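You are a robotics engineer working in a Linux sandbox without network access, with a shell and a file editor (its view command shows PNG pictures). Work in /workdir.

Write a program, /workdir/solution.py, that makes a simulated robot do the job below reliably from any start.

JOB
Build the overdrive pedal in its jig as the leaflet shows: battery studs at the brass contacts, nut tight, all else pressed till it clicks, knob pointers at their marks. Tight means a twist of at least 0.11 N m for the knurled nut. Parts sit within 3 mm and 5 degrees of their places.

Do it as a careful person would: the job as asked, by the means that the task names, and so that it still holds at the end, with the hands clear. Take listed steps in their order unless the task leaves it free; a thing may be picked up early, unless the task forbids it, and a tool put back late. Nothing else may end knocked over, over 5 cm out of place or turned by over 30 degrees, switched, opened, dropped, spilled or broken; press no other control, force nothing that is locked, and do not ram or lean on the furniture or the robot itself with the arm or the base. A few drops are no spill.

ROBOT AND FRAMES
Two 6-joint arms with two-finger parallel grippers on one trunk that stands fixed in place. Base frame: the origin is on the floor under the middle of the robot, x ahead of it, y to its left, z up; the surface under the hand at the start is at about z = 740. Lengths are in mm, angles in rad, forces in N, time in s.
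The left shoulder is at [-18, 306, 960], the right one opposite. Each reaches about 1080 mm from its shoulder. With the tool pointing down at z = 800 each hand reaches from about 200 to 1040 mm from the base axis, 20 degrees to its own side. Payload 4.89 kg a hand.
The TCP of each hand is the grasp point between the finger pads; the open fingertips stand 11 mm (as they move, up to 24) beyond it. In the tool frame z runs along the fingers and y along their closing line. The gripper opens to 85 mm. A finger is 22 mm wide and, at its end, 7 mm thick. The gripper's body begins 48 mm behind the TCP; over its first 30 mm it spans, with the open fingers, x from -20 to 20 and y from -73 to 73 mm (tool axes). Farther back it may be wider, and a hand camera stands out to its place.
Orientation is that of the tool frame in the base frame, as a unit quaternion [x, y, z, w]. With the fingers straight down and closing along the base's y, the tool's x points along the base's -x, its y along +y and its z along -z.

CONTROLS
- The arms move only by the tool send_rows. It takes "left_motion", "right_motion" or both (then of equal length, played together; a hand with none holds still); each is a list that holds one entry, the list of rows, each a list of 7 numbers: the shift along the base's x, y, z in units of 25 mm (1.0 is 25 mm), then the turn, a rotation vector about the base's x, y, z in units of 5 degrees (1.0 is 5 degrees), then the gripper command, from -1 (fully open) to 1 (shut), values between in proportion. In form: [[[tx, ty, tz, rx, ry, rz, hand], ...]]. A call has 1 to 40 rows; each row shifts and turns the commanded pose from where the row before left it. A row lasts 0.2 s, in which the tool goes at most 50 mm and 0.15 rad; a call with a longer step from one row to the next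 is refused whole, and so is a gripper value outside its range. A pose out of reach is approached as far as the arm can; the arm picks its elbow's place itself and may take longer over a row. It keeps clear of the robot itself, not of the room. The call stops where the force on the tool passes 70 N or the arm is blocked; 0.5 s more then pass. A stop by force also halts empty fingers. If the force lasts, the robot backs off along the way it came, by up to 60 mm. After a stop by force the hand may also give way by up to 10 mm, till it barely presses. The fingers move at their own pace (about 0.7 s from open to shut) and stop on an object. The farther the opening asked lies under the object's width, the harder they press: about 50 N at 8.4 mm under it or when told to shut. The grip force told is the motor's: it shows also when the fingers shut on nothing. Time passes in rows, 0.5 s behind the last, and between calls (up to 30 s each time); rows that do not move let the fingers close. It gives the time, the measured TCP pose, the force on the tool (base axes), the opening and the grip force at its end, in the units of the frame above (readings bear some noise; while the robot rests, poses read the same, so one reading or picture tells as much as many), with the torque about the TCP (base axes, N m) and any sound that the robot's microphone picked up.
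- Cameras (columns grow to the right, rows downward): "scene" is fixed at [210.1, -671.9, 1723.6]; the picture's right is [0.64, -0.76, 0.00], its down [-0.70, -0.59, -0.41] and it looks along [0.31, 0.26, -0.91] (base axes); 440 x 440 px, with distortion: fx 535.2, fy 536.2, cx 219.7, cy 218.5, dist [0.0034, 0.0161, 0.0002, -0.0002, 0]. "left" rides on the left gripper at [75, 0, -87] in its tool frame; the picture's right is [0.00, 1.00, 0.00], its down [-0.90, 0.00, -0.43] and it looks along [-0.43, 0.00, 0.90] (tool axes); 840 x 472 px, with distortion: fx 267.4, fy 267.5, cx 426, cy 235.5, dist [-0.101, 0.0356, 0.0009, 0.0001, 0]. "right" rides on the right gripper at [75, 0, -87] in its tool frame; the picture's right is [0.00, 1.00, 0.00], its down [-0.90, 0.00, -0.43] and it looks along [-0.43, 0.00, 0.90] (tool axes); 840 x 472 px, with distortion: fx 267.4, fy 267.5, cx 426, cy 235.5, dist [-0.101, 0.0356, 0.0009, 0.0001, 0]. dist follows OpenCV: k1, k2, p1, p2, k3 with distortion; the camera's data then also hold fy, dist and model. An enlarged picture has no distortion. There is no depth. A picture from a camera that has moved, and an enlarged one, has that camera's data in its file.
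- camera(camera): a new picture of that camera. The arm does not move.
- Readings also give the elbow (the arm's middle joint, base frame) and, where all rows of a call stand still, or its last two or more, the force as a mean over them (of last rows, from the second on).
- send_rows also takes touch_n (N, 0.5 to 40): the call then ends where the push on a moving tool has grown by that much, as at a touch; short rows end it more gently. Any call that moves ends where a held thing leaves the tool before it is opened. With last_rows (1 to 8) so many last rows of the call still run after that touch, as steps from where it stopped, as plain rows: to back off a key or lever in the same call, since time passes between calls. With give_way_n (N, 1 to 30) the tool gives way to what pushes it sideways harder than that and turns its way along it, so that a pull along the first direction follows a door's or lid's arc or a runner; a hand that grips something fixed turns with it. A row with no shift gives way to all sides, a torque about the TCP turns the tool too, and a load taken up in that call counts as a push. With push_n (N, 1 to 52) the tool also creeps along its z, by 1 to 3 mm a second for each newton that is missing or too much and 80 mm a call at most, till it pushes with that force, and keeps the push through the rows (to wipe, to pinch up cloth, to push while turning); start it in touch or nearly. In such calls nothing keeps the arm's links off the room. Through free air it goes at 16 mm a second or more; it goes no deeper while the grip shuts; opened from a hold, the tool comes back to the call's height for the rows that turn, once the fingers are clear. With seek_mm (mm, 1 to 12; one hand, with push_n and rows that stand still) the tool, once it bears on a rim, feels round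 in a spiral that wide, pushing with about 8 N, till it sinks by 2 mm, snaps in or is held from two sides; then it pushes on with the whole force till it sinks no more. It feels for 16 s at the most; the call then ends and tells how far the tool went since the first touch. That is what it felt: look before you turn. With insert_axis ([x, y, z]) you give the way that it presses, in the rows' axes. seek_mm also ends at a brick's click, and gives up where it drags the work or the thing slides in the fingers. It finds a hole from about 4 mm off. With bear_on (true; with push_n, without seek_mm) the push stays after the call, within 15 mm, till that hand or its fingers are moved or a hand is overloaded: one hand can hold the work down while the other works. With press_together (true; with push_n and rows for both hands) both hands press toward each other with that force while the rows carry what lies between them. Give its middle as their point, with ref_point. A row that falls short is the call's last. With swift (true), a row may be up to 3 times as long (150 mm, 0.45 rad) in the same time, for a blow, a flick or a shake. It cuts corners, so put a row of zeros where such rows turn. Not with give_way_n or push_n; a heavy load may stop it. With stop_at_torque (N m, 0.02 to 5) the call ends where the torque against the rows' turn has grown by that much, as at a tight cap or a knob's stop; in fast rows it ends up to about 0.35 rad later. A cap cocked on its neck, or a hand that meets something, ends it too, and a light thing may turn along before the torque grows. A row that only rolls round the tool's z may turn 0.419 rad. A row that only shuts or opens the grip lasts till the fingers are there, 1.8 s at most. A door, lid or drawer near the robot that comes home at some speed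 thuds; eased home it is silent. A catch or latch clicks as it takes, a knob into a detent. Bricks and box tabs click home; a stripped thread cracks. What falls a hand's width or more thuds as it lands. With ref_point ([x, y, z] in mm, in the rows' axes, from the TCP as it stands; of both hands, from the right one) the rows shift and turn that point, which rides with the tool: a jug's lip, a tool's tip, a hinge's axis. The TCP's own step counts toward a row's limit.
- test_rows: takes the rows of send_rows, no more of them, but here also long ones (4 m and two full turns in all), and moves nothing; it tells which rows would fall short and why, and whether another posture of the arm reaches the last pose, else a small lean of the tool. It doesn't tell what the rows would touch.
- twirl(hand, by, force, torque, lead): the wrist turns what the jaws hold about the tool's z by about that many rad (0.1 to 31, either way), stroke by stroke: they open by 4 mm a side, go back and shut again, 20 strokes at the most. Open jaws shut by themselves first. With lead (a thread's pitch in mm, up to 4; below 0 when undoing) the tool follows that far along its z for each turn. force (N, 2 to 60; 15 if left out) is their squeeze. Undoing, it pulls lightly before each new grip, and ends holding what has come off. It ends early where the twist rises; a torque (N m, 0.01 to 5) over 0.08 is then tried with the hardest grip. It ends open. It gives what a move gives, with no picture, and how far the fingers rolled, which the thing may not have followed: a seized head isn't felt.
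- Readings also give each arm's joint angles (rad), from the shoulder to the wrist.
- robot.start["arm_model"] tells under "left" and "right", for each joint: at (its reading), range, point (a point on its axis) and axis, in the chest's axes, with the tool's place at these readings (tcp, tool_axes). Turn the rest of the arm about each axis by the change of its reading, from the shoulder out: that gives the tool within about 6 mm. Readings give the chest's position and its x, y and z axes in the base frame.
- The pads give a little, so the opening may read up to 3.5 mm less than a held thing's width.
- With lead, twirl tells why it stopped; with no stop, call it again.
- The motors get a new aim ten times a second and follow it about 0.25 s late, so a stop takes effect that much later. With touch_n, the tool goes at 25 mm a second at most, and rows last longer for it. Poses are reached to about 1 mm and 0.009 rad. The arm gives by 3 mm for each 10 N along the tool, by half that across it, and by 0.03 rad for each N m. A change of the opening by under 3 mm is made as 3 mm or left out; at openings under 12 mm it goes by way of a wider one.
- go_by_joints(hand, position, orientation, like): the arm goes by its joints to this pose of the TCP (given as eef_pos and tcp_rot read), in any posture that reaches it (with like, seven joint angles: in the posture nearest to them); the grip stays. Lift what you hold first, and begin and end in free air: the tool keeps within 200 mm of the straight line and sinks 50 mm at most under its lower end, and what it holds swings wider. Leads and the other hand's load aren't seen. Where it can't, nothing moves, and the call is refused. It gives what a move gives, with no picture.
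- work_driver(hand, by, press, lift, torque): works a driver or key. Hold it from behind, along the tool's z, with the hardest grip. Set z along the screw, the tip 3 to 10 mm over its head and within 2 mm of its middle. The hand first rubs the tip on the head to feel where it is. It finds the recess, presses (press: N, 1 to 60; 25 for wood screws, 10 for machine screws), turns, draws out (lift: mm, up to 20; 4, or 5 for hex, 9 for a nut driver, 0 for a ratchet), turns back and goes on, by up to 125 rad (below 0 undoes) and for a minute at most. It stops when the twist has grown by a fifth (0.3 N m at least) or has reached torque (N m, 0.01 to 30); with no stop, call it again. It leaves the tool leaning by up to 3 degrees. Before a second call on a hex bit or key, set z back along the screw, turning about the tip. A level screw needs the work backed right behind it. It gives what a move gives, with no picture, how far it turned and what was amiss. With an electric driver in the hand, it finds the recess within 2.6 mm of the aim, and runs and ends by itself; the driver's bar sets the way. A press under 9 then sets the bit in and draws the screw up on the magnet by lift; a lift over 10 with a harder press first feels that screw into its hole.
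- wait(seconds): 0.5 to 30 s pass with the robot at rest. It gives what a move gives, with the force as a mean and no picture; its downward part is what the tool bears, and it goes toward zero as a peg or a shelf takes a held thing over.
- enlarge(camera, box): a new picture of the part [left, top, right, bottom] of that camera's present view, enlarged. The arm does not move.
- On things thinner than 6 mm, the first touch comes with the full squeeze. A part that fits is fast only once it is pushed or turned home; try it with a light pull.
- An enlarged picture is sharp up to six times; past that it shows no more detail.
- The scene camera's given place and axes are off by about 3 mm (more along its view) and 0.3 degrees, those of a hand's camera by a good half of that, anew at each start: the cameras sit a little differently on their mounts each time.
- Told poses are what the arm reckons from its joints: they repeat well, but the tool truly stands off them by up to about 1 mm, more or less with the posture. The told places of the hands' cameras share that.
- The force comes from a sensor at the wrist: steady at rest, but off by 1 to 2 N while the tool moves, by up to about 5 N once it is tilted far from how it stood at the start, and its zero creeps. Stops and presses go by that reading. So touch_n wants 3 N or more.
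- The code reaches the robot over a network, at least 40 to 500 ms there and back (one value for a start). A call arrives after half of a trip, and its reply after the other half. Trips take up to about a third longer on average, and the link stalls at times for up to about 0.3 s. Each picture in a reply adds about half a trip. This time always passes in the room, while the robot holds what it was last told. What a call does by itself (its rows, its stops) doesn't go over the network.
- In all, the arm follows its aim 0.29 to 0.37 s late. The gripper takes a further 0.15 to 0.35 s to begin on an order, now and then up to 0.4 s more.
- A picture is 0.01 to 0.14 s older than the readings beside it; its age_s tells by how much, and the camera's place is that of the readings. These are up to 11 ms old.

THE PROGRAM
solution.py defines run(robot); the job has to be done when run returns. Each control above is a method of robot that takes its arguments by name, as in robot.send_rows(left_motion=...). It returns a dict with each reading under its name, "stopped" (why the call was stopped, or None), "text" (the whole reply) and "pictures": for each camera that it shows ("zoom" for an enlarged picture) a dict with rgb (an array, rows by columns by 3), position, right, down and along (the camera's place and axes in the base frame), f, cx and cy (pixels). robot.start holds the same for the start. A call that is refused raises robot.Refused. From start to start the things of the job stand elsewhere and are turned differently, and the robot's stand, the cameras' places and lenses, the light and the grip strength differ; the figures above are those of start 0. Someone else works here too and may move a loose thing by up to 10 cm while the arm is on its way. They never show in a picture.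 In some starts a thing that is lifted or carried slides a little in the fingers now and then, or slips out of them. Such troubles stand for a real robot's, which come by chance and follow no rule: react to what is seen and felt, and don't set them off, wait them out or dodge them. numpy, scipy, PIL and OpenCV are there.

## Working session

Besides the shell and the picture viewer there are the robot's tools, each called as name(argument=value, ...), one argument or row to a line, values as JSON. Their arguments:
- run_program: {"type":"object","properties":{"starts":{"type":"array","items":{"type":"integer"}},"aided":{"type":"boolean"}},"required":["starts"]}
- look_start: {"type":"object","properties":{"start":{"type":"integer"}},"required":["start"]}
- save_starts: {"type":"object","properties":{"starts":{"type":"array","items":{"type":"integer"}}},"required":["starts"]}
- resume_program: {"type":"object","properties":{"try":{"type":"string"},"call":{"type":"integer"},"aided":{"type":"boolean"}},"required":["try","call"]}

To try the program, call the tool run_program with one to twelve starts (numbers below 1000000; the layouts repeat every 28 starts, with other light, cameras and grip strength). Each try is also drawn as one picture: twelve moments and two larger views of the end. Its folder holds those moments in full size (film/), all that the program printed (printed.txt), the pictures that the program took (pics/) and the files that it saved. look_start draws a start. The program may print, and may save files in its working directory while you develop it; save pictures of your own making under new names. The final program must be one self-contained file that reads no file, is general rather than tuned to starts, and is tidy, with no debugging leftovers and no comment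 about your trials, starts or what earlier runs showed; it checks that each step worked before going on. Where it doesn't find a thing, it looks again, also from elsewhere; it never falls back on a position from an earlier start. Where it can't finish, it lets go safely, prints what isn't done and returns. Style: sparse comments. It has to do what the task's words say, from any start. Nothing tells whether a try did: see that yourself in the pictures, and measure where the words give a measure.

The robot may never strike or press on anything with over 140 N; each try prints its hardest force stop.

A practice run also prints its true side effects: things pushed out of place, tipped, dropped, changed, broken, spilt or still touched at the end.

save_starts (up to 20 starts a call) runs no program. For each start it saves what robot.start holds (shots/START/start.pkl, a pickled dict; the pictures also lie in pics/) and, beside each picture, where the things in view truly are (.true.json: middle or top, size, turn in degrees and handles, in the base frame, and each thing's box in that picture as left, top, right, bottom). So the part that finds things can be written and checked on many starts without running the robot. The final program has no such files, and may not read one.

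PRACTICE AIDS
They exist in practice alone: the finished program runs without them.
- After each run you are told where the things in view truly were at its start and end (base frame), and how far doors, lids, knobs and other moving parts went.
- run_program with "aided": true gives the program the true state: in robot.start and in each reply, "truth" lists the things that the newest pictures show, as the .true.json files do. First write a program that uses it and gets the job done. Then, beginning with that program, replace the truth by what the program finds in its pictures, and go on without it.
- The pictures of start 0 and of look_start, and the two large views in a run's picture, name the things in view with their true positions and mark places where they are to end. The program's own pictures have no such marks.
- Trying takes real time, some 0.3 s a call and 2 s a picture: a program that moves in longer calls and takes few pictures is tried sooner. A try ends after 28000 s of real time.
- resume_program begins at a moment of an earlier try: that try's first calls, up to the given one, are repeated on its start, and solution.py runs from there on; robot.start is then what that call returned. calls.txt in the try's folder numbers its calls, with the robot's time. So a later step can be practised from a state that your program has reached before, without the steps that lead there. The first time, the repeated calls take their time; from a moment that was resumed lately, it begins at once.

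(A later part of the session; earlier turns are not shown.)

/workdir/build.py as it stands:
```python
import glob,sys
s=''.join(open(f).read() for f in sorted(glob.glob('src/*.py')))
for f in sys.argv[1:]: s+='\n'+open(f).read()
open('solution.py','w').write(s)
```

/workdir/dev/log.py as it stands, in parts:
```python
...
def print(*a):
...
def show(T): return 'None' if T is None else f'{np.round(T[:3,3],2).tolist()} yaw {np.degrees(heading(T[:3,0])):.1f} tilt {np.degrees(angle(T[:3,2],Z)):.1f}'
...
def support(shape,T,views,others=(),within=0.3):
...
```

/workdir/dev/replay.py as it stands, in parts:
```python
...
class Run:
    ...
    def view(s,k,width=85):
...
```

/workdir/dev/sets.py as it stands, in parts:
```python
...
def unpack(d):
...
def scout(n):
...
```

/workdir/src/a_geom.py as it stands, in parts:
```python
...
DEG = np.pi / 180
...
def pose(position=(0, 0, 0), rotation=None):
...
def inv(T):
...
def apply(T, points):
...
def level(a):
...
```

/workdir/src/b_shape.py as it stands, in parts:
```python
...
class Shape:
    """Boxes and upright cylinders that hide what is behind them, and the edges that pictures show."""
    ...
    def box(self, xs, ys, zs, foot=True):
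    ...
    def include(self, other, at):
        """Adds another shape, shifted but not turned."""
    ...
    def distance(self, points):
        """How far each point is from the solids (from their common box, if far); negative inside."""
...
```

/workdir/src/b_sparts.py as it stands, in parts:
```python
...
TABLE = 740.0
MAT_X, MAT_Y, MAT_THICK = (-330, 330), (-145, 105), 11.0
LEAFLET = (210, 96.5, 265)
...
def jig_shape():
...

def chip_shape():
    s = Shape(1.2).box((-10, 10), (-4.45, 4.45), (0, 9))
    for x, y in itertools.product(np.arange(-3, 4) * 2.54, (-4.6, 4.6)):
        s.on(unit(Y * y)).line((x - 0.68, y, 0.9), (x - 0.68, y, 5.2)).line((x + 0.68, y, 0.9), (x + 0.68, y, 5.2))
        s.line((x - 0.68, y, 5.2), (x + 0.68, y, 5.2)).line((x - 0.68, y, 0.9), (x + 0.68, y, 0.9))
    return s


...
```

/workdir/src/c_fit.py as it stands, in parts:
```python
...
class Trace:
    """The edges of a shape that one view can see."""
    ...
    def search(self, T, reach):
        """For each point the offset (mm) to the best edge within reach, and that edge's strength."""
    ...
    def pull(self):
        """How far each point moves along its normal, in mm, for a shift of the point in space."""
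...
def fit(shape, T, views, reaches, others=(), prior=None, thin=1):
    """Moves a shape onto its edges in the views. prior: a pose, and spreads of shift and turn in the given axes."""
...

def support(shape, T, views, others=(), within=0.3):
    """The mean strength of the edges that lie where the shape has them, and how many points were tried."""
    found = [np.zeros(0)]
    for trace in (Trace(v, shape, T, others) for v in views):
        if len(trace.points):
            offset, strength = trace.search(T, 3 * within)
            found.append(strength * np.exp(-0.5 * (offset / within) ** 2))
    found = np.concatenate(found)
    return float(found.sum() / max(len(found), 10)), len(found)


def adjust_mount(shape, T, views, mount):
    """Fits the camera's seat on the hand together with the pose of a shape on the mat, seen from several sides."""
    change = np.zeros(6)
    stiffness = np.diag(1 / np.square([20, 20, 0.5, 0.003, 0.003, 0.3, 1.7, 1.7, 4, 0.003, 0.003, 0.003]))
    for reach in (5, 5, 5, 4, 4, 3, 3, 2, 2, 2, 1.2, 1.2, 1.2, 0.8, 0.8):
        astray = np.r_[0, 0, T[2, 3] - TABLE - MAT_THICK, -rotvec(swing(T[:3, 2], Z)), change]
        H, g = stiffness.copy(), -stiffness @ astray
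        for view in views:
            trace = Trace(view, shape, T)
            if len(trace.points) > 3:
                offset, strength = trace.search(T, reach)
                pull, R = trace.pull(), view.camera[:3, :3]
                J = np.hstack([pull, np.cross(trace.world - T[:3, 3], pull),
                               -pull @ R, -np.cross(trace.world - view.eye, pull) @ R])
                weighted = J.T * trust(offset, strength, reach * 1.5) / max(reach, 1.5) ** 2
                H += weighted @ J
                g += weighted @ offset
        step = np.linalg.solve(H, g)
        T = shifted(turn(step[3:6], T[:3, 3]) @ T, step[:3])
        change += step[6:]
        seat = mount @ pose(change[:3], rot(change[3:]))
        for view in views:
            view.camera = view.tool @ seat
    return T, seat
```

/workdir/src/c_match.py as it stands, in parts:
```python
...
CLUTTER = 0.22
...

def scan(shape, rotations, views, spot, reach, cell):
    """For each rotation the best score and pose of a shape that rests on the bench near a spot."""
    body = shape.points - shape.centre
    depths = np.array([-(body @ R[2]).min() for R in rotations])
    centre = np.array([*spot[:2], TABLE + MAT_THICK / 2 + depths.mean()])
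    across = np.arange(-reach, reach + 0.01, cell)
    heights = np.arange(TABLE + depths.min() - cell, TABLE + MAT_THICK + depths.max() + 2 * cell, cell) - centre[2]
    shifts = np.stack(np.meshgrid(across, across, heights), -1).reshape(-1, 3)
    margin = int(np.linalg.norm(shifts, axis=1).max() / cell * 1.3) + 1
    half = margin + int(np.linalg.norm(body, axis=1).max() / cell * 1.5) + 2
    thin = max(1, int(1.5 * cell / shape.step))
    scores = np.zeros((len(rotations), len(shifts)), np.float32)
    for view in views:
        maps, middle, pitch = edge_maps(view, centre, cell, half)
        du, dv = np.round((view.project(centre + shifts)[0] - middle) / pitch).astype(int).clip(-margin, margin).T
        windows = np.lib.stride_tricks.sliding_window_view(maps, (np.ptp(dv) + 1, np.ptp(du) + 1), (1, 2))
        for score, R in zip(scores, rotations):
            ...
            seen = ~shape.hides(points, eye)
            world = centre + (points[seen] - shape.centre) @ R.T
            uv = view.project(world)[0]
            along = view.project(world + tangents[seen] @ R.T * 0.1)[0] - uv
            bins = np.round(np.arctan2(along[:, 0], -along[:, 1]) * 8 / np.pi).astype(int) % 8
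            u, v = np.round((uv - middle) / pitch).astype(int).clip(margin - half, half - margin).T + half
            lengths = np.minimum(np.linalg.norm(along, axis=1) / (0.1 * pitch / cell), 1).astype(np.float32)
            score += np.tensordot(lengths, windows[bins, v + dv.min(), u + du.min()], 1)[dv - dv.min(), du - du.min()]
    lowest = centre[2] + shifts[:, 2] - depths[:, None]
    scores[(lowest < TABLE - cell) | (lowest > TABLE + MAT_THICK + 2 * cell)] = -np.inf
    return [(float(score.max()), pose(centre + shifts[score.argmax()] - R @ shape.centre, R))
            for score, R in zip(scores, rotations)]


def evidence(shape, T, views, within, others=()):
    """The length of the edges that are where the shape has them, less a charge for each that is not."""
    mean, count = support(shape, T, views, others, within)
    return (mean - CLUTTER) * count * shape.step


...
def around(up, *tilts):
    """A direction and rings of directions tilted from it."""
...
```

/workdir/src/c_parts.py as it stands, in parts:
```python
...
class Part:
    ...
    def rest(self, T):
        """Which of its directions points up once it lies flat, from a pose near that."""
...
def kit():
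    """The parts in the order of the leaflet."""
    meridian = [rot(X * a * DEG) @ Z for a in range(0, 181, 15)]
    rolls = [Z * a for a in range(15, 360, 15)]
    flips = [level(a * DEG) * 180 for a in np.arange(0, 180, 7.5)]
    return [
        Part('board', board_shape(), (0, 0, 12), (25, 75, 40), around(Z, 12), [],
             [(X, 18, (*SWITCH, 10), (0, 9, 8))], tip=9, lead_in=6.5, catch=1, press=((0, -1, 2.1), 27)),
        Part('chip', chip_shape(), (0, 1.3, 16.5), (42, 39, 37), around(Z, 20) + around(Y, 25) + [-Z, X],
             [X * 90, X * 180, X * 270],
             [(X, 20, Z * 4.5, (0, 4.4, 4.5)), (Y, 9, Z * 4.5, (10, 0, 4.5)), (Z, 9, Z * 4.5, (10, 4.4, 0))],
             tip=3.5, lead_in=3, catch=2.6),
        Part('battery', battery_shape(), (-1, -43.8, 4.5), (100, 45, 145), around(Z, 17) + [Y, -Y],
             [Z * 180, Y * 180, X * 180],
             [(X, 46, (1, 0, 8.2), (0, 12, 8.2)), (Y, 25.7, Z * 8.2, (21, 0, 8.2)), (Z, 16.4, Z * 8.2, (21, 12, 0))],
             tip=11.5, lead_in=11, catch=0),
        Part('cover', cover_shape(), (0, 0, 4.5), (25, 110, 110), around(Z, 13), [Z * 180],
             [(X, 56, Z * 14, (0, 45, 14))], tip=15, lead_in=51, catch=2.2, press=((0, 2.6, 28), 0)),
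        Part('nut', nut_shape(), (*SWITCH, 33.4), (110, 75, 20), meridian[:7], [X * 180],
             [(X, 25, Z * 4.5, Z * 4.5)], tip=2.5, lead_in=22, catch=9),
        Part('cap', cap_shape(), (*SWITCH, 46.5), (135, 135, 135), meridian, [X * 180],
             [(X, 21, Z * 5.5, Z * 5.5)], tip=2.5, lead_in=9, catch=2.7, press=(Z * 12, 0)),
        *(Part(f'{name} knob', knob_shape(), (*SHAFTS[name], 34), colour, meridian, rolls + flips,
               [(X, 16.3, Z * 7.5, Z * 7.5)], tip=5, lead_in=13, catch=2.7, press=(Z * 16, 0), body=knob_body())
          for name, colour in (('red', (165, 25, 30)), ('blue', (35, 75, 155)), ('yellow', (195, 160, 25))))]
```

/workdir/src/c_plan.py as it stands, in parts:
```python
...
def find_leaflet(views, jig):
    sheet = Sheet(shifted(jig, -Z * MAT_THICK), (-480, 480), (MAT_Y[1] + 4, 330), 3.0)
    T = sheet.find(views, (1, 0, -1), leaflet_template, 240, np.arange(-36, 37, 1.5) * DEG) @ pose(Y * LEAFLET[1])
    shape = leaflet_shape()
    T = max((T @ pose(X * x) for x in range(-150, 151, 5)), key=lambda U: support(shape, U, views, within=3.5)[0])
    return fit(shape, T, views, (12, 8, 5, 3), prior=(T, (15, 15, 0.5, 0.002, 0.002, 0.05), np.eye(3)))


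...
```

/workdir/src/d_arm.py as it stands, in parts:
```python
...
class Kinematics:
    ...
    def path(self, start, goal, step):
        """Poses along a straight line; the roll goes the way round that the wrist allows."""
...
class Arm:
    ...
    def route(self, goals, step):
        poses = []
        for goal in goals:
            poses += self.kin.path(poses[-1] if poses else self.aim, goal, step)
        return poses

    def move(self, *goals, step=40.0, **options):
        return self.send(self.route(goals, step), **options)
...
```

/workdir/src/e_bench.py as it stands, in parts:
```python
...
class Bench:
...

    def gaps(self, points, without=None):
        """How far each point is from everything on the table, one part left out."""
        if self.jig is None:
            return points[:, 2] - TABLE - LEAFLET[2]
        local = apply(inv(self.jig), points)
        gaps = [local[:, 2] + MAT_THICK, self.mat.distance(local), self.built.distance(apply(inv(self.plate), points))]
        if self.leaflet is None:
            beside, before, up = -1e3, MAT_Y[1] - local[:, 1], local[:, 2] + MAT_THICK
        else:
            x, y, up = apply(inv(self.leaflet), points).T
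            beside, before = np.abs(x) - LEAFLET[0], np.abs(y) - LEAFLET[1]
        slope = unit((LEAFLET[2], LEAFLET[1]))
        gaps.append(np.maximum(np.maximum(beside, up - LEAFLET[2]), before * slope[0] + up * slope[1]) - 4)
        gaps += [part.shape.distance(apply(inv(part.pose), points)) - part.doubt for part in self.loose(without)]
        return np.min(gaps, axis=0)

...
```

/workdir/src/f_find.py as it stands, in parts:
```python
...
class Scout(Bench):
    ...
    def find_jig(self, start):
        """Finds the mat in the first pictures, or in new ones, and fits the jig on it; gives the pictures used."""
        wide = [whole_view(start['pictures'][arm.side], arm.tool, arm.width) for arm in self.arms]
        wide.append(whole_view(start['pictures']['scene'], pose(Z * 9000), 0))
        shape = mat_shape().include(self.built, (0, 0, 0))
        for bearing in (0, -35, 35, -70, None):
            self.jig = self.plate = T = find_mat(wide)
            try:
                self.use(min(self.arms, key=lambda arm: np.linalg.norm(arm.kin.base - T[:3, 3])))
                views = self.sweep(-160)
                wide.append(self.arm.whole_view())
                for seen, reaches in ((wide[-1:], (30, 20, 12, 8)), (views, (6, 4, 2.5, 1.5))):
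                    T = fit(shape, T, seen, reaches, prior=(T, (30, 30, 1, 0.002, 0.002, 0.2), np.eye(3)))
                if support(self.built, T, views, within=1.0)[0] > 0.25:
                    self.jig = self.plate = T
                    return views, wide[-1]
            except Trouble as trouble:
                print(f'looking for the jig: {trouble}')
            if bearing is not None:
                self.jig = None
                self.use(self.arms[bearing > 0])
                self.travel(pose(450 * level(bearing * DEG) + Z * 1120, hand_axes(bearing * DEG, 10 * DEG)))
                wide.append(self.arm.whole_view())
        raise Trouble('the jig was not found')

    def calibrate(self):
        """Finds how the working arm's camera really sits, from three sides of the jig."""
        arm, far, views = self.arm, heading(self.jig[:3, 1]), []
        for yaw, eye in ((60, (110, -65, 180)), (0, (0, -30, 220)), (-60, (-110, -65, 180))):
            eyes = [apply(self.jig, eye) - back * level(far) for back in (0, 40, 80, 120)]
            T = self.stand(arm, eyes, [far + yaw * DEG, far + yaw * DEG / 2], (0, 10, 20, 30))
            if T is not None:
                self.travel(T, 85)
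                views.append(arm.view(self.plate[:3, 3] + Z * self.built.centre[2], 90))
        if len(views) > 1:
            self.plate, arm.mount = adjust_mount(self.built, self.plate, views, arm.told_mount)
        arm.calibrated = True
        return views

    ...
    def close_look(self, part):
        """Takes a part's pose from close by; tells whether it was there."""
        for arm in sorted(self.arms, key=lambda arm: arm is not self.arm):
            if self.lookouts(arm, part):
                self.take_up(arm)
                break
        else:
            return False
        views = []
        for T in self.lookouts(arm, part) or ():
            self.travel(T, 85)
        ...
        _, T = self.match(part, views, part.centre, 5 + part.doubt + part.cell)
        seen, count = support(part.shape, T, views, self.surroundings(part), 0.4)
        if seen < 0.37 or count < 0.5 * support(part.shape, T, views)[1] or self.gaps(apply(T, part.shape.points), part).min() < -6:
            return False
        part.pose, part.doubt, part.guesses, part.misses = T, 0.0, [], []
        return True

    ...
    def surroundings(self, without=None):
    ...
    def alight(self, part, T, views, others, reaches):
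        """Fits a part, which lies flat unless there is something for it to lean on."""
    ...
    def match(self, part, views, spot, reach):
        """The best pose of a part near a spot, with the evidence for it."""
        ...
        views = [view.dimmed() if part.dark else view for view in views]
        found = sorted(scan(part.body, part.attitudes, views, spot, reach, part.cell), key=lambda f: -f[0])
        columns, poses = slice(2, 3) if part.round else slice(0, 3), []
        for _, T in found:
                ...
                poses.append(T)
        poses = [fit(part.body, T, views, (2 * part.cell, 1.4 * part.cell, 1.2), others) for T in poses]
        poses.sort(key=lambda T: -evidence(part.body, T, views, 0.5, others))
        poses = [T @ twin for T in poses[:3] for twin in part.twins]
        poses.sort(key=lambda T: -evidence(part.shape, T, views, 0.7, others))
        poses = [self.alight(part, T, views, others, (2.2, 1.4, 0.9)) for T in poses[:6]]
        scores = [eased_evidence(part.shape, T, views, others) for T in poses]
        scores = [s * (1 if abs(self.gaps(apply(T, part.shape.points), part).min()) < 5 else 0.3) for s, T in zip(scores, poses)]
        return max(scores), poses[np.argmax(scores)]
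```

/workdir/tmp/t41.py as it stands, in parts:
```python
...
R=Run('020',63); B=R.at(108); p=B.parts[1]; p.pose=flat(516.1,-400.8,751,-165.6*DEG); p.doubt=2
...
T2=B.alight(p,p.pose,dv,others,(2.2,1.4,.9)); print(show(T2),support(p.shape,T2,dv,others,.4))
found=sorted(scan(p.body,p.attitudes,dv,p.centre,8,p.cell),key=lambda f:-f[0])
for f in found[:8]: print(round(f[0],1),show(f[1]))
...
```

View /workdir/tmp/m.png

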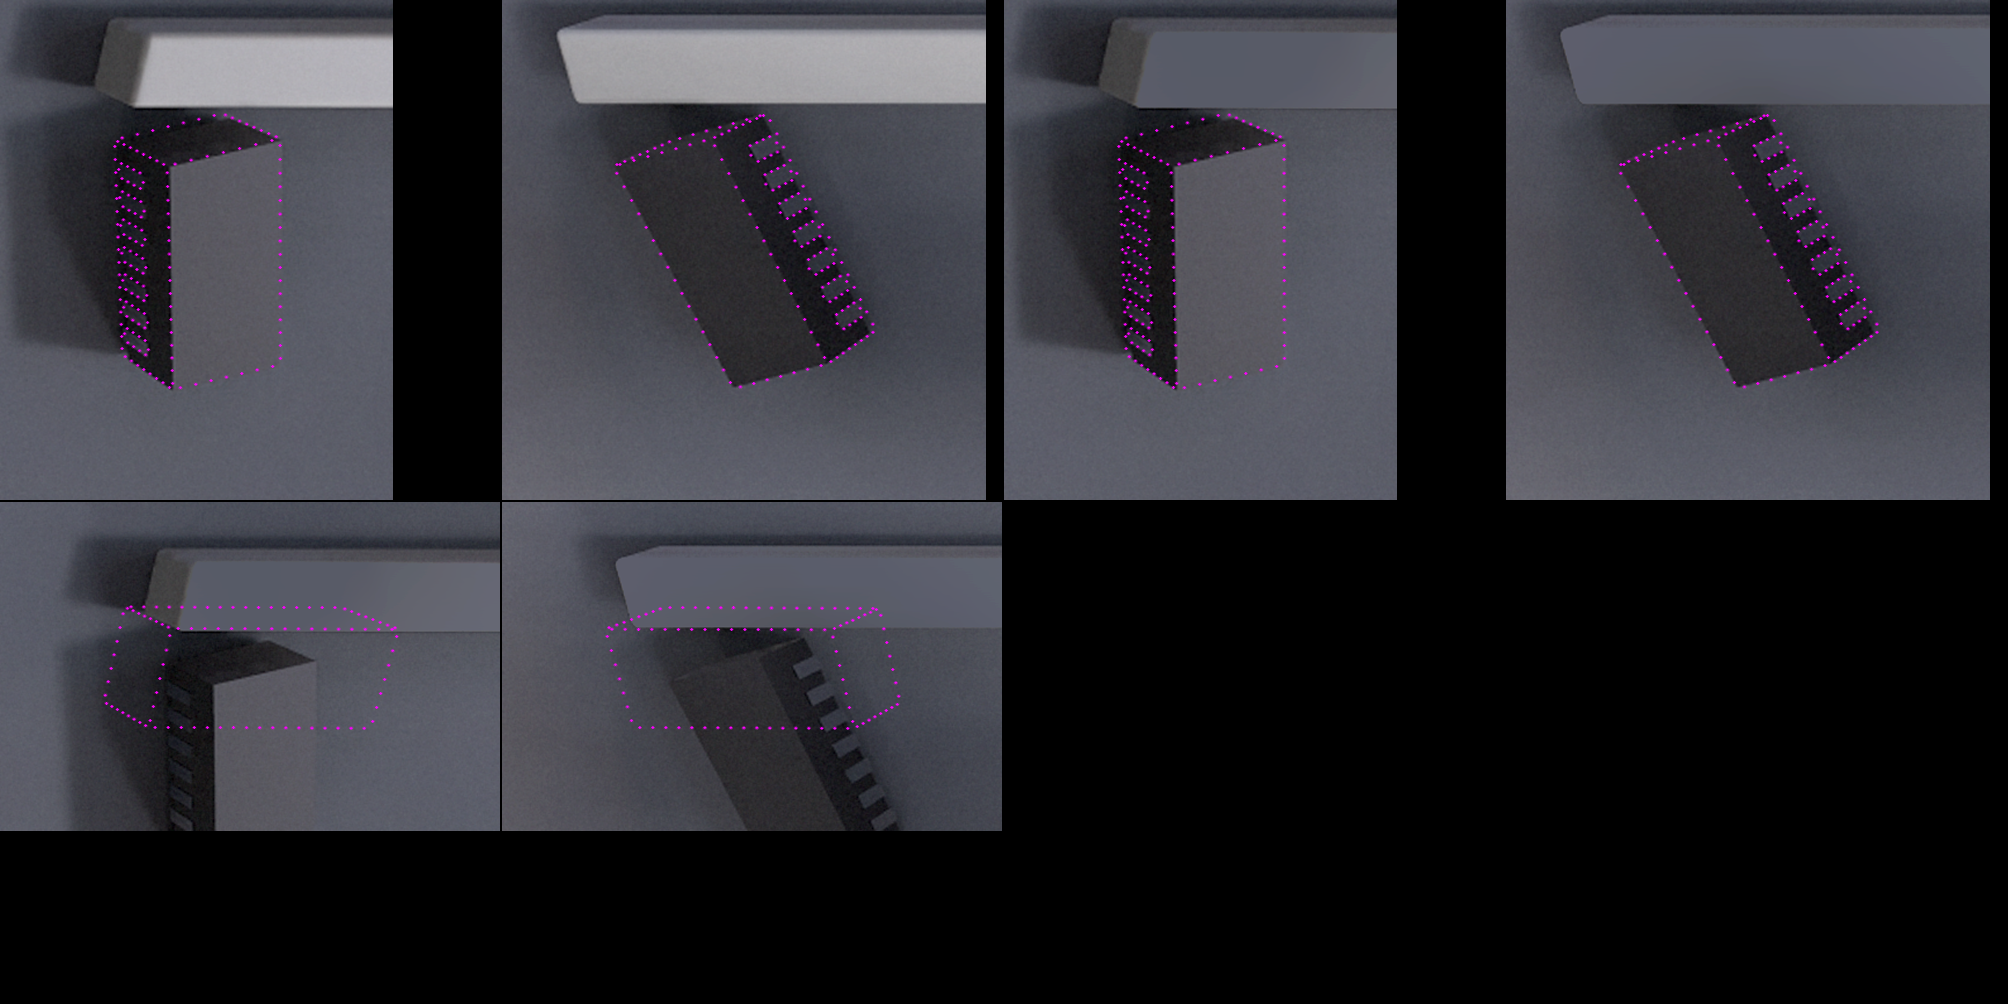

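```bash
cd /workdir; export OMP_NUM_THREADS=1; cp -r src tmp/src_020; python3 - <<'EOF'
import re
def sub(f,a,b,n=1):
    s=open(f).read(); assert s.count(a)>=1,(f,a); open(f,'w').write(s.replace(a,b) if n==0 else s.replace(a,b,n))
# scan: places limited to where a part can rest
sub('src/c_match.py','''def scan(shape, rotations, views, spot, reach, cell):
    """For each rotation the best score and pose of a shape that rests on the bench near a spot."""
    body = shape.points - shape.centre
    depths = np.array([-(body @ R[2]).min() for R in rotations])
    centre = np.array([*spot[:2], TABLE + MAT_THICK / 2 + depths.mean()])
    across = np.arange(-reach, reach + 0.01, cell)
    heights = np.arange(TABLE + depths.min() - cell, TABLE + MAT_THICK + depths.max() + 2 * cell, cell) - centre[2]
    shifts = np.stack(np.meshgrid(across, across, heights), -1).reshape(-1, 3)
''','''def scan(shape, rotations, views, spot, reach, cell, gaps):
    """For each rotation the best score and pose of a shape near a spot; gaps tells how far points are from a rest."""
    body = shape.points - shape.centre
    depths = np.array([-(body @ R[2]).min() for R in rotations])
    across = np.arange(-reach, reach + 0.01, cell)
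    places = np.stack(np.meshgrid(spot[0] + across, spot[1] + across, np.arange(TABLE, TABLE + 95, cell)), -1).reshape(-1, 3)
    clear = gaps(places)
    resting = (clear > 0.6 * depths.min()) & (clear < depths.max() + 1.5 * cell + 1)
    centre, clear = places[resting].mean(0), clear[resting]
    shifts = places[resting] - centre
''')
sub('src/c_match.py','''    lowest = centre[2] + shifts[:, 2] - depths[:, None]
    scores[(lowest < TABLE - cell) | (lowest > TABLE + MAT_THICK + 2 * cell)] = -np.inf
''','''    scores[(clear > depths[:, None] + 1.5 * cell + 1) | (centre[2] + shifts[:, 2] < TABLE + depths[:, None] - cell)] = -np.inf
''')
sub('src/e_bench.py','''    def gaps(self, points, without=None):
        """How far each point is from everything on the table, one part left out."""
        if self.jig is None:
            return points[:, 2] - TABLE - LEAFLET[2]
        local = apply(inv(self.jig), points)
        gaps = [local[:, 2] + MAT_THICK, self.mat.distance(local), self.built.distance(apply(inv(self.plate), points))]
        if self.leaflet is None:
            beside, before, up = -1e3, MAT_Y[1] - local[:, 1], local[:, 2] + MAT_THICK
''','''    def heights(self, points):
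        """How far each point is from the table, the mat and what has been built."""
        local = apply(inv(self.jig), points)
        return np.min([local[:, 2] + MAT_THICK, self.mat.distance(local),
                       self.built.distance(apply(inv(self.plate), points))], axis=0)

    def gaps(self, points, without=None):
        """How far each point is from everything on the table, one part left out."""
        if self.jig is None:
            return points[:, 2] - TABLE - LEAFLET[2]
        gaps = [self.heights(points)]
        if self.leaflet is None:
            beside, before, up = -1e3, MAT_Y[1] - apply(inv(self.jig), points)[:, 1], points[:, 2] - TABLE
''')
sub('src/b_sparts.py','''def chip_shape():
    s = Shape(1.2).box((-10, 10), (-4.45, 4.45), (0, 9))
''','''def chip_body():
    return Shape(1.2).box((-10, 10), (-4.45, 4.45), (0, 9))


def chip_shape():
    s = chip_body()
''')
sub('src/c_parts.py',"tip=3.5, lead_in=3, catch=2.6),","tip=3.5, lead_in=12, catch=2.6, press=((0, 0.5, 9), 0), body=chip_body()),")
sub('src/f_find.py',"part.attitudes, views, spot, reach, part.cell)","part.attitudes, views, spot, reach, part.cell, self.heights)")
sub('src/f_find.py',"columns, poses = slice(2, 3) if part.round else slice(0, 3), []","columns, poses = slice(2, 3) if part.round else slice(0, 3), []")
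sub('src/f_find.py','''        poses = [fit(part.body, T, views, (2 * part.cell, 1.4 * part.cell, 1.2), others) for T in poses]
''','''        poses += [] if part.pose is None else [part.pose]
        poses = [fit(part.body, T, views, (2 * part.cell, 1.4 * part.cell, 1.2), others) for T in poses]
''')
sub('src/c_fit.py','''def adjust_mount(''','''def best_shift(shape, T, views, reach, step):
    """The best pose of a shape among those shifted in its own plane by up to reach."""
    traces = [t for t in (Trace(v, shape, T) for v in views) if len(t.points)]
    shifts = np.arange(-reach, reach + 0.01, step)

    def score(U):
        return sum(strength @ np.exp(-2 * (offset / step) ** 2) for offset, strength in (t.search(U, 1.5 * step) for t in traces))
    return max((T @ pose((x, y, 0)) for x in shifts for y in shifts), key=score)


def adjust_mount(''')
sub('src/f_find.py','''            self.plate, arm.mount = adjust_mount(self.built, self.plate, views, arm.told_mount)
''','''            shape = jig_shape().include(self.built, (0, 0, 0))
            self.plate, arm.mount = adjust_mount(shape, best_shift(shape, self.plate, views, 10, 2.5), views, arm.told_mount)
''')
EOF
python3 build.py; sed -i 's/8,p.cell),key/8,p.cell,B.heights),key/' tmp/t41.py; ./py tmp/t41.py; (./py tmp/t31.py 28 29 30 31 32 33 34 35 36 > tmp/o1.txt &  ./py tmp/t31.py 37 38 39 40 41 42 43 44 45 46 > tmp/o2.txt; wait); cat tmp/o1.txt tmp/o2.txt
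```

```text
[ 516.15 -400.98  751.86] yaw -165.33 tilt 0.02 (0.5806791874283574, 323)
[ 516.15 -400.98  751.86] yaw -165.33 tilt 0.02 (0.5830092116310469, 323)
36.7 [ 515.1 -401.8  750.5] yaw -167.90 tilt 0.00
36.7 [ 515.1 -401.8  759.5] yaw 12.10 tilt 180.00
35.9 [ 513.95 -397.45  755.  ] yaw 14.78 tilt 90.00
35.7 [ 515.1 -401.8  750.5] yaw 14.78 tilt 0.00
35.7 [ 515.1 -401.8  759.5] yaw -165.22 tilt 180.00
35.5 [ 516.04 -406.2   755.  ] yaw -167.90 tilt 90.00
32.4 [ 516.25 -403.94  755.66] yaw -170.06 tilt 72.61
32.4 [ 515.87 -398.47  752.77] yaw 13.00 tilt 20.00
143.930346041096 [ 516.15 -400.98  751.86] yaw 14.67 tilt 0.02
28 boar 0.50 | chip 0.67 | batt 0.64 | cove 0.75 | nut 0.80 | cap 0.70 | red  0.70 | blue 0.61 | yell 0.73
29 boar 0.52 | chip 0.58 | batt 0.58 | cove 0.64 | nut 0.70 | cap 0.62 | red  0.64 | blue 0.60 | yell 0.67
30 boar 0.47 | chip 0.43 | batt 0.52 | cove 0.58 | nut 0.63 | cap 0.53 | red  0.57 | blue 0.55 | yell 0.58
31 boar 0.45 | chip 0.53 | batt 0.60 | cove 0.59 | nut 0.61 | cap 0.62 | red  0.59 | blue 0.61 | yell 0.64
32 boar 0.45 | chip 0.67 | batt 0.55 | cove 0.62 | nut 0.67 | cap 0.63 | red  0.59 | blue 0.66 | yell 0.66
33 boar 0.46 | chip 0.58 | batt 0.62 | cove 0.51 | nut 0.60 | cap 0.63 | red  0.66 | blue 0.57 | yell 0.60
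34 boar 0.53 | chip 0.77 | batt 0.64 | cove 0.62 | nut 0.67 | cap 0.66 | red  0.66 | blue 0.69 | yell 0.71
35 boar 0.54 | chip 0.58 | batt 0.64 | cove 0.69 | nut 0.76 | cap 0.66 | red  0.67 | blue 0.63 | yell 0.69
36 boar 0.48 | chip 0.50 | batt 0.50 | cove 0.65 | nut 0.67 | cap 0.56 | red  0.63 | blue 0.57 | yell 0.55
37 boar 0.51 | chip 0.65 | batt 0.68 | cove 0.59 | nut 0.66 | cap 0.67 | red  0.64 | blue 0.64 | yell 0.66
38 boar 0.43 | chip 0.49 | batt 0.52 **1.8,0,-0.2** | cove 0.65 | nut 0.64 | cap 0.53 | red  0.56 | blue 0.56 | yell 0.64
39 boar 0.49 | chip 0.58 | batt 0.51 **2.1,0,0.3** | cove 0.66 | nut 0.73 | cap 0.58 | red  0.65 | blue 0.59 | yell 0.67
40 boar 0.57 | chip 0.81 | batt 0.68 **2.1,0,0.1** | cove 0.77 | nut 0.75 | cap 0.70 | red  0.77 | blue 0.71 | yell 0.75
41 boar 0.54 | chip 0.67 | batt 0.63 | cove 0.72 | nut 0.77 | cap 0.72 | red  0.65 | blue 0.71 | yell 0.73
42 boar 0.49 | chip 0.64 | batt 0.63 | cove 0.67 | nut 0.78 | cap 0.69 | red  0.70 | blue 0.69 | yell 0.74
43 boar 0.49 | chip 0.57 | batt 0.63 | cove 0.67 | nut 0.69 | cap 0.64 | red  0.70 | blue 0.65 | yell 0.64
44 boar 0.50 | chip 0.51 | batt 0.56 | cove 0.57 | nut 0.59 | cap 0.61 | red  0.63 | blue 0.55 | yell 0.65
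45 boar 0.52 | chip 0.69 | batt 0.54 | cove 0.72 | nut 0.76 | cap 0.76 | red  0.72 | blue 0.63 | yell 0.63
46 boar 0.57 | chip 0.66 | batt 0.64 | cove 0.69 | nut 0.81 | cap 0.71 | red  0.68 | blue 0.71 | yell 0.75
```

```bash
cd /workdir; export OMP_NUM_THREADS=1; cat > tmp/ed.py <<'EOF'
def sub(f,a,b,n=1):
    f='/workdir/src/'+f if '/' not in f else f
    s=open(f).read(); assert s.count(a)>=1,(f,a); open(f,'w').write(s.replace(a,b) if n==0 else s.replace(a,b,n))
EOF
python3 - <<'EOF'
import sys; sys.path.insert(0,'tmp')
from ed import sub
sub('f_find.py','''        columns, poses = slice(2, 3) if part.round else slice(0, 3), []
        for _, T in found:
            if len(poses) < 4 and all(np.abs(T - U)[:3, columns].max() > 0.35 for U in poses):
''','''        axes, poses = [2] if part.round else [0, 1, 2], []
        for _, T in found:
            if len(poses) < 4 and all(np.abs((T * U)[:3, axes].sum(0)).min() < 0.93 for U in poses):
''')
sub('c_parts.py',"around(Z, 20) + around(Y, 25) + [-Z, X]","around(Z, 18, 36) + [X]")
sub('c_parts.py',"(25, 75, 40), around(Z, 12), [],","(25, 75, 40), around(Z, 12), [Z * 180],")
EOF
python3 build.py; cat > tmp/t44.py <<'EOF'
from dev.sets import *
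def weakest(shape,T,views,others,within=.4):
    P=[];S=[]
    for t in (Trace(v,shape,T,others) for v in views):
        if len(t.points):
            o,s=t.search(T,3*within); S.append(s*np.exp(-.5*(o/within)**2)); P.append(t.pull()[:,:2])
    if not P: return 0
    P=np.vstack(P);S=np.concatenate(S)
    W=(P@np.array([level(a)[:2] for a in np.arange(12)*np.pi/12]).T)**2
    return (S@W/W.sum(0)).min()
if __name__=='__main__':
  rng=np.random.default_rng(0)
  for n in [int(a) for a in sys.argv[1:]] or FILES:
    B,D=scout(n); out=[]; t0=time.process_time()
    for p in B.parts: p.pose,p.doubt=D['close'][p.name]['prior'],2.
    for p in B.parts:
        C=D['close'][p.name]; views=[unpack(d) for d in C['views']]
        keep=p.pose; spot=p.centre+level(rng.uniform(0,7))*rng.uniform(0,12); p.pose=None
        _,T=B.match(p,views,spot,5+12+p.cell); p.pose=keep
        s,c=support(p.shape,T,views,B.surroundings(p),0.4); e=err(p,T,C['truth'])
        bad=e[0]>2.3 or abs(e[1])>4 or abs(e[2])>2.5
        out.append(f"{p.name[:3]} {100*s:.0f}/{100*weakest(p.shape,T,views,B.surroundings(p)):.0f}"+(f" **{e[0]:.1f},{e[1]:.0f},{e[2]:.1f}**" if bad else ''))
    print(n,' | '.join(out),f'{time.process_time()-t0:.0f}',flush=True)
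EOF
(./py tmp/t44.py 28 29 30 31 32 33 34 35 36 > tmp/o1.txt &  ./py tmp/t44.py 37 38 39 40 41 42 43 44 45 46 > tmp/o2.txt; wait); cat tmp/o1.txt tmp/o2.txt
cat > tmp/t45.py <<'EOF'
from dev.replay import *
from tmp.t44 import weakest
R=Run('020',63)
idx=[i for i,l in enumerate(R.L) if l.startswith('> close_look chip')]
for i in idx:
    j=next(k for k in range(i,len(R.L)) if R.L[k].startswith('< close_look'))
    ks=[int(l.split()[0][1:]) for l in R.L[i:j] if 'enlarge' in l]; B=R.at(ks[0]); p=B.parts[1]
    views=[R.view(k) for k in ks]; v=views[0]
    c=np.array(eval(re.search(r'\[.*?\]',R.L[j]).group(0))); p.pose=None
    w,T=B.match(p,views,c,11); o=B.surroundings(p)
    print(c,f'{w:.0f}',show(T),np.round(support(p.shape,T,views,o,.4),2),round(weakest(p.shape,T,views,o),2))
EOF
./py tmp/t45.py
```

```text
28 boa 50/48 | chi 67/61 | bat 64/58 | cov 75/73 | nut 80/77 | cap 70/69 | red 70/65 | blu 61/55 | yel 73/68 8
29 boa 52/51 | chi 58/54 | bat 58/58 | cov 64/63 | nut 70/67 | cap 62/61 | red 64/61 | blu 60/56 | yel 67/61 8
30 boa 47/45 | chi 43/39 | bat 52/49 | cov 58/57 | nut 63/59 | cap 53/51 | red 57/52 | blu 55/48 | yel 58/52 8
31 boa 45/43 | chi 53/46 | bat 60/58 | cov 59/58 | nut 61/55 | cap 62/61 | red 59/54 | blu 61/53 | yel 64/57 8
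32 boa 45/42 | chi 67/62 | bat 55/48 | cov 62/56 | nut 68/64 | cap 63/60 | red 59/53 | blu 48/43 **0.5,-180,0.0** | yel 66/64 8
33 boa 46/45 | chi 58/54 | bat 62/60 | cov 51/44 | nut 60/57 | cap 63/60 | red 66/62 | blu 57/52 | yel 60/55 8
34 boa 53/49 | chi 77/74 | bat 64/62 | cov 62/49 | nut 66/59 | cap 66/60 | red 66/61 | blu 69/66 | yel 71/67 8
35 boa 54/53 | chi 58/58 | bat 64/62 | cov 69/63 | nut 76/73 | cap 65/65 | red 67/61 | blu 63/60 | yel 69/65 8
36 boa 48/46 | chi 50/49 | bat 50/42 | cov 65/57 | nut 67/63 | cap 57/52 | red 63/58 | blu 57/52 | yel 55/54 8
37 boa 51/50 | chi 65/64 | bat 68/66 | cov 59/46 | nut 65/61 | cap 67/66 | red 64/59 | blu 64/59 | yel 66/61 8
38 boa 43/42 | chi 49/44 | bat 52/43 | cov 65/64 | nut 63/60 | cap 53/52 | red 56/53 | blu 56/49 | yel 64/62 8
39 boa 49/48 | chi 58/53 | bat 51/49 | cov 66/65 | nut 73/69 | cap 58/54 | red 65/62 | blu 59/54 | yel 67/64 8
40 boa 57/57 | chi 81/78 | bat 68/64 | cov 77/74 | nut 75/71 | cap 70/68 | red 77/73 | blu 71/67 | yel 75/72 8
41 boa 54/53 | chi 67/65 | bat 63/59 | cov 72/71 | nut 77/75 | cap 72/70 | red 65/62 | blu 71/61 | yel 73/69 8
42 boa 49/47 | chi 64/61 | bat 63/60 | cov 67/66 | nut 78/75 | cap 69/67 | red 70/66 | blu 69/63 | yel 74/71 8
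43 boa 49/47 | chi 57/52 | bat 63/61 | cov 67/62 | nut 68/64 | cap 64/62 | red 70/62 | blu 65/59 | yel 64/60 8
44 boa 50/50 | chi 51/49 | bat 56/51 | cov 57/53 | nut 59/57 | cap 61/59 | red 63/59 | blu 55/51 | yel 65/58 7
45 boa 52/50 | chi 69/66 | bat 54/43 | cov 72/68 | nut 76/73 | cap 76/75 | red 72/67 | blu 63/57 | yel 63/61 8
46 boa 57/56 | chi 66/62 | bat 64/63 | cov 69/67 | nut 80/77 | cap 71/69 | red 68/63 | blu 71/64 | yel 75/70 7
[ 516.1 -400.8  755.5] 144 [ 516.15 -400.98  751.86] yaw -165.33 tilt 0.02 [  0.58 323.  ] 0.57
[ 569.1 -667.9  744.3] -2 [ 560.77 -660.45  751.01] yaw -89.76 tilt 0.00 [1.90e-01 1.92e+02] 0.1
[ 536.2 -767.1  755.3] -29 [ 543.96 -773.57  751.03] yaw 12.70 tilt 0.00 [2.00e-01 3.32e+02] 0.18
[ 501.9 -406.8  756.3] 57 [ 513.73 -401.32  752.  ] yaw -165.21 tilt 0.00 [  0.44 240.  ] 0.43
[ 515.9 -400.6  755.8] 145 [ 516.25 -400.74  751.84] yaw -165.60 tilt 0.01 [  0.59 324.  ] 0.56
[ 569.3 -667.4  760.8] -2 [ 560.51 -668.26  760.01] yaw 89.74 tilt 180.00 [  0.21 192.  ] 0.08
[ 569.3 -667.4  760.8] -6 [ 562.58 -664.01  751.01] yaw 89.58 tilt 0.00 [  0.21 192.  ] 0.08
[ 516.3 -400.7  755.8] 134 [ 516.27 -400.93  751.37] yaw 15.46 tilt 0.02 [  0.53 317.  ] 0.51
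[ 565.5 -662.2  742.1] -23 [ 561.12 -668.37  759.98] yaw 83.27 tilt 180.00 [1.60e-01 2.62e+02] 0.09
[ 539.4 -774.5  760.7] -20 [ 543.84 -778.44  751.1 ] yaw 170.89 tilt 0.00 [1.80e-01 2.62e+02] 0.14
[ 493.6 -404.9  771.1] 10 [ 499.43 -401.78  756.31] yaw 91.05 tilt 29.14 [  0.31 238.  ] 0.14
[ 515.7 -400.7  756.2] 144 [ 516.37 -400.98  751.25] yaw -165.12 tilt 0.02 [  0.57 319.  ] 0.55
[ 536.7 -767.9  760.7] -20 [ 543.55 -778.32  751.06] yaw 171.55 tilt 0.00 [1.90e-01 2.62e+02] 0.15
[ 568.7 -678.   760.8] -2 [ 559.93 -674.44  751.  ] yaw -90.34 tilt 0.00 [  0.2 192. ] 0.08
[ 570.1 -679.7  758.4] 1 [ 560.71 -672.96  751.  ] yaw -90.08 tilt 0.00 [  0.24 192.  ] 0.05
```

```bash
cd /workdir; export OMP_NUM_THREADS=1; python3 - <<'EOF'
import sys; sys.path.insert(0,'tmp')
from ed import sub
sub('f_find.py','''        axes, poses = [2] if part.round else [0, 1, 2], []
        for _, T in found:
            if len(poses) < 4 and all(np.abs((T * U)[:3, axes].sum(0)).min() < 0.93 for U in poses):
                poses.append(T)
''','''        poses = []
        for _, T in found:
            cosines = [(T * U)[:3, :3].sum(0) for U in poses]
            if len(poses) < 4 and all((c[2] if part.round else np.abs(c).min()) < 0.93 for c in cosines):
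                poses.append(T)
''')
sub('f_find.py','''        poses = [T @ twin for T in poses[:3] for twin in part.twins]
        poses.sort(key=lambda T: -evidence(part.shape, T, views, 0.7, others))
        poses = [self.alight(part, T, views, others, (2.2, 1.4, 0.9)) for T in poses[:6]]
''','''        twins = [sorted(T @ part.twins, key=lambda U: -evidence(part.shape, U, views, 0.7, others)) for T in poses[:3]]
        poses = [self.alight(part, T, views, others, (2.2, 1.4, 0.9)) for T in twins[0][:4] + twins[1][:2] + twins[2][:2]]
''')
sub('c_fit.py','''def support(shape, T, views, others=(), within=0.3):
    """The mean strength of the edges that lie where the shape has them, and how many points were tried."""
    found = [np.zeros(0)]
    for trace in (Trace(v, shape, T, others) for v in views):
        if len(trace.points):
            offset, strength = trace.search(T, 3 * within)
            found.append(strength * np.exp(-0.5 * (offset / within) ** 2))
    found = np.concatenate(found)
    return float(found.sum() / max(len(found), 10)), len(found)
''','''def agreement(shape, T, views, others, within):
    """For each visible point of a shape, the strength of the edge that lies there and the direction across it."""
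    found, across = [np.zeros(0)], [np.zeros((0, 3))]
    for trace in (Trace(v, shape, T, others) for v in views):
        if len(trace.points):
            offset, strength = trace.search(T, 3 * within)
            found.append(strength * np.exp(-0.5 * (offset / within) ** 2))
            across.append(trace.pull())
    return np.concatenate(found), np.vstack(across)


def support(shape, T, views, others=(), within=0.4):
    """The mean strength of the edges that lie where the shape has them."""
    found, _ = agreement(shape, T, views, others, within)
    return found.sum() / max(len(found), 10)


def certainty(shape, T, views, others=()):
    """The support in the direction that has the least of it; low also if most of the shape is hidden."""
    found, across = agreement(shape, T, views, others, 0.4)
    weights = (across @ np.transpose([level(a * 15 * DEG) for a in range(12)])) ** 2
    share = len(found) / max(sum(len(Trace(view, shape, T).points) for view in views), 20)
    return (found @ weights / (weights.sum(0) + 1e-6)).min() * min(share / 0.6, 1)
''')
sub('c_match.py','''    mean, count = support(shape, T, views, others, within)
    return (mean - CLUTTER) * count * shape.step
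''','''    return (agreement(shape, T, views, others, within)[0] - CLUTTER).sum() * shape.step
''')
sub('c_plan.py',"support(shape, U, views, within=3.5)[0]","support(shape, U, views, within=3.5)")
sub('f_find.py',"support(self.built, T, views, within=1.0)[0]","support(self.built, T, views, within=1.0)")
sub('f_find.py','''        seen, count = support(part.shape, T, views, self.surroundings(part), 0.4)
        if seen < 0.37 or count < 0.5 * support(part.shape, T, views)[1] or self.gaps(apply(T, part.shape.points), part).min() < -6:
''','''        if certainty(part.shape, T, views, self.surroundings(part)) < 0.3 or self.gaps(apply(T, part.shape.points), part).min() < -6:
''')
EOF
grep -n "support(" src/*.py; grep -h "support in pick" runs/020*/log.txt runs/021*/log.txt | awk '{print $4}' | sort | uniq -c | head -20;  grep -h "support in sits" runs/020*/log.txt | awk '{print $4}' | sort | uniq -c | head -12;  grep -h "support in sight_plate" runs/020*/log.txt | awk '{print $4}' | sort | uniq -c | head -8
```

```text
src/c_fit.py:160:def support(shape, T, views, others=(), within=0.4):
src/c_plan.py:71:    T = max((T @ pose(X * x) for x in range(-150, 151, 5)), key=lambda U: support(shape, U, views, within=3.5))
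src/f_find.py:29:                if support(self.built, T, views, within=1.0) > 0.25:
src/h_build.py:35:        if support(part.shape, T, views, others, 0.4)[0] < 0.35:
src/h_build.py:74:        if support(self.built, T, [view], others, 0.4)[0] < 0.25:
src/h_build.py:87:                   key=lambda T: support(shape, T, views, within=0.4)[0])
src/h_build.py:88:        scores = [support(shape, T, views, within=0.4)[0] for T in (kept, slid)]
src/h_build.py:202:        seen = support(part.shape, T, views, others, 0.4)[0]
      1 0.04
      1 0.05
      1 0.17
      1 0.19
      1 0.28
      1 0.32
      1 0.45
      1 0.47
      1 0.49
      2 0.51
      1 0.52
      3 0.53
      2 0.54
      5 0.55
      2 0.56
      3 0.57
      5 0.58
      2 0.59
      3 0.60
      4 0.61
      1 0.42
      1 0.45
      1 0.46
      1 0.49
      1 0.50
      1 0.51
      2 0.53
      2 0.54
      4 0.55
      2 0.56
      5 0.57
      5 0.58
      2 0.35
      1 0.36
      1 0.38
      1 0.39
      2 0.42
      1 0.43
      7 0.45
      6 0.46
```

```bash
cd /workdir; grep -h "seek_mm" runs/020*/log.txt | cut -c1-260; echo; grep -h "^< lower" -B30 runs/020*/log.txt | grep -E "^> pick|^< lower" | head -0; for f in runs/020*/log.txt; do echo $(echo $f | cut -c15-16) $(awk '/^> pick/{n=$3} /heard/{match($0,/push_n.: [0-9]+/); p=substr($0,RSTART+9,RLENGTH-9); match($0,/heard: .*/); printf "%s:%s:%s ", n,p,substr($0,RSTART+7,12)} /^> press/{printf "[press] "}' $f); done; grep -h "pulled" -B2 runs/021_start13/log.txt | grep send_rows | cut -c1-140
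```

```text
   #106 t157.8 r send_rows 3 {'push_n': 10, 'seek_mm': 2.5} [474.2, -421.3, 789.6] lean 0 q6 2.81 F [-0.3, -0.5, 1.3] M 0.02 w 45.9 the right tool went since the first touch: [2.8, -0.6, 0.2] | stopped in row 3 (right hand): it sank and bears again, or is held
   #109 t166.2 r send_rows 3 {'push_n': 10, 'seek_mm': 2.5} [471.2, -422.1, 789.5] lean 1 q6 2.80 F [0.7, -0.3, 0.7] M -0.01 w 45.9 the right tool went since the first touch: [-2.9, -0.6, 0.2] | stopped in row 3 (right hand): it sank and bears again, or is hel
   #112 t175.3 r send_rows 3 {'push_n': 10, 'seek_mm': 2.5} [471.9, -419.8, 789.4] lean 1 q6 2.81 F [-0.1, -0.2, 1.3] M -0.00 w 45.9 the right tool went since the first touch: [0.6, 2.3, 0.0] | stopped in row 3 (right hand): it sank and bears again, or is held
   #42 t76.3 r send_rows 3 {'push_n': 10, 'seek_mm': 2.5} [498.4, -471.3, 796.7] lean 1 q6 2.71 F [-0.1, 0.6, 1.9] M 0.00 w 17.9 the right tool went since the first touch: [-0.5, 0.8, -5.7] | stopped in row 3 (right hand): it sank and bears again, or is held f

56 [press] board:42:snap chip:32:snap cover:22:snap cap:22:snap red:32:snap blue:22:snap yellow:22:snap
58 [press] board:42:snap chip:32:snap cover:22:snap cap:32:snap red:32:snap blue:12:snap yellow:22:snap
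59 [press] board:42:snap chip:32:snap cover:22:snap cap:22:snap red:22:snap blue:22:snap yellow:32:snap
60 [press] board:42:snap chip:32:snap cover:32:snap cap:32:snap red:22:snap blue:32:snap yellow:22:snap
61 [press] board:42:snap chip:32:snap cover:22:snap cap:22:snap red:32:snap blue:22:snap yellow:22:snap
62 [press] board:30:snap chip:32:snap cover:22:snap
63 [press] board:42:snap
64 [press] board:30:snap chip:32:snap cover:22:snap cap:32:snap red:32:snap blue:12:snap yellow:22:snap
65 [press] board:30:snap chip:22:snap cover:22:snap cap:22:snap red:12:snap blue:22:snap yellow:32:snap
67 [press] board:30:snap chip:32:snap cover:32:snap cap:22:snap red:32:snap blue:22:snap yellow:32:snap
68 [press] board:30:snap chip:12:snap cover:22:snap cap:42:snap cap:2:pop red:32:snap
69 [press] board:30:snap chip:22:snap cover:32:snap cap:22:snap red:22:snap blue:22:snap yellow:32:snap
   #221 t330.8 r send_rows 2  [790.0, 4.1, 815.1] lean 0 q6 1.78 F [0.1, 0.4, -0.8] M -0.00 w 16.0 
   #223 t332.6 r send_rows 2  [790.0, 4.2, 816.9] lean 0 q6 1.78 F [0.0, 0.3, -0.5] M -0.00 w 16.0 
   #225 t334.4 r send_rows 2  [790.3, 4.2, 818.9] lean 0 q6 1.78 F [0.2, 0.5, -1.1] M -0.01 w 16.0 
   #227 t336.2 r send_rows 2  [789.3, 3.8, 820.8] lean 0 q6 1.77 F [0.1, 0.5, -1.4] M 0.00 w 16.0 
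   #229 t338.1 r send_rows 2  [789.7, 3.9, 823.0] lean 0 q6 1.77 F [0.2, 0.4, -1.3] M 0.00 w 16.0 
   #231 t339.9 r send_rows 2  [789.9, 3.8, 824.9] lean 0 q6 1.77 F [0.1, -0.1, -1.4] M -0.01 w 16.0 
   #233 t341.7 r send_rows 2  [790.1, 3.7, 826.7] lean 0 q6 1.77 F [-0.3, 0.1, -0.9] M -0.01 w 16.0 
   #235 t343.5 r send_rows 2  [790.1, 3.9, 828.4] lean 0 q6 1.77 F [-0.3, 0.0, -1.1] M -0.01 w 16.0 
```

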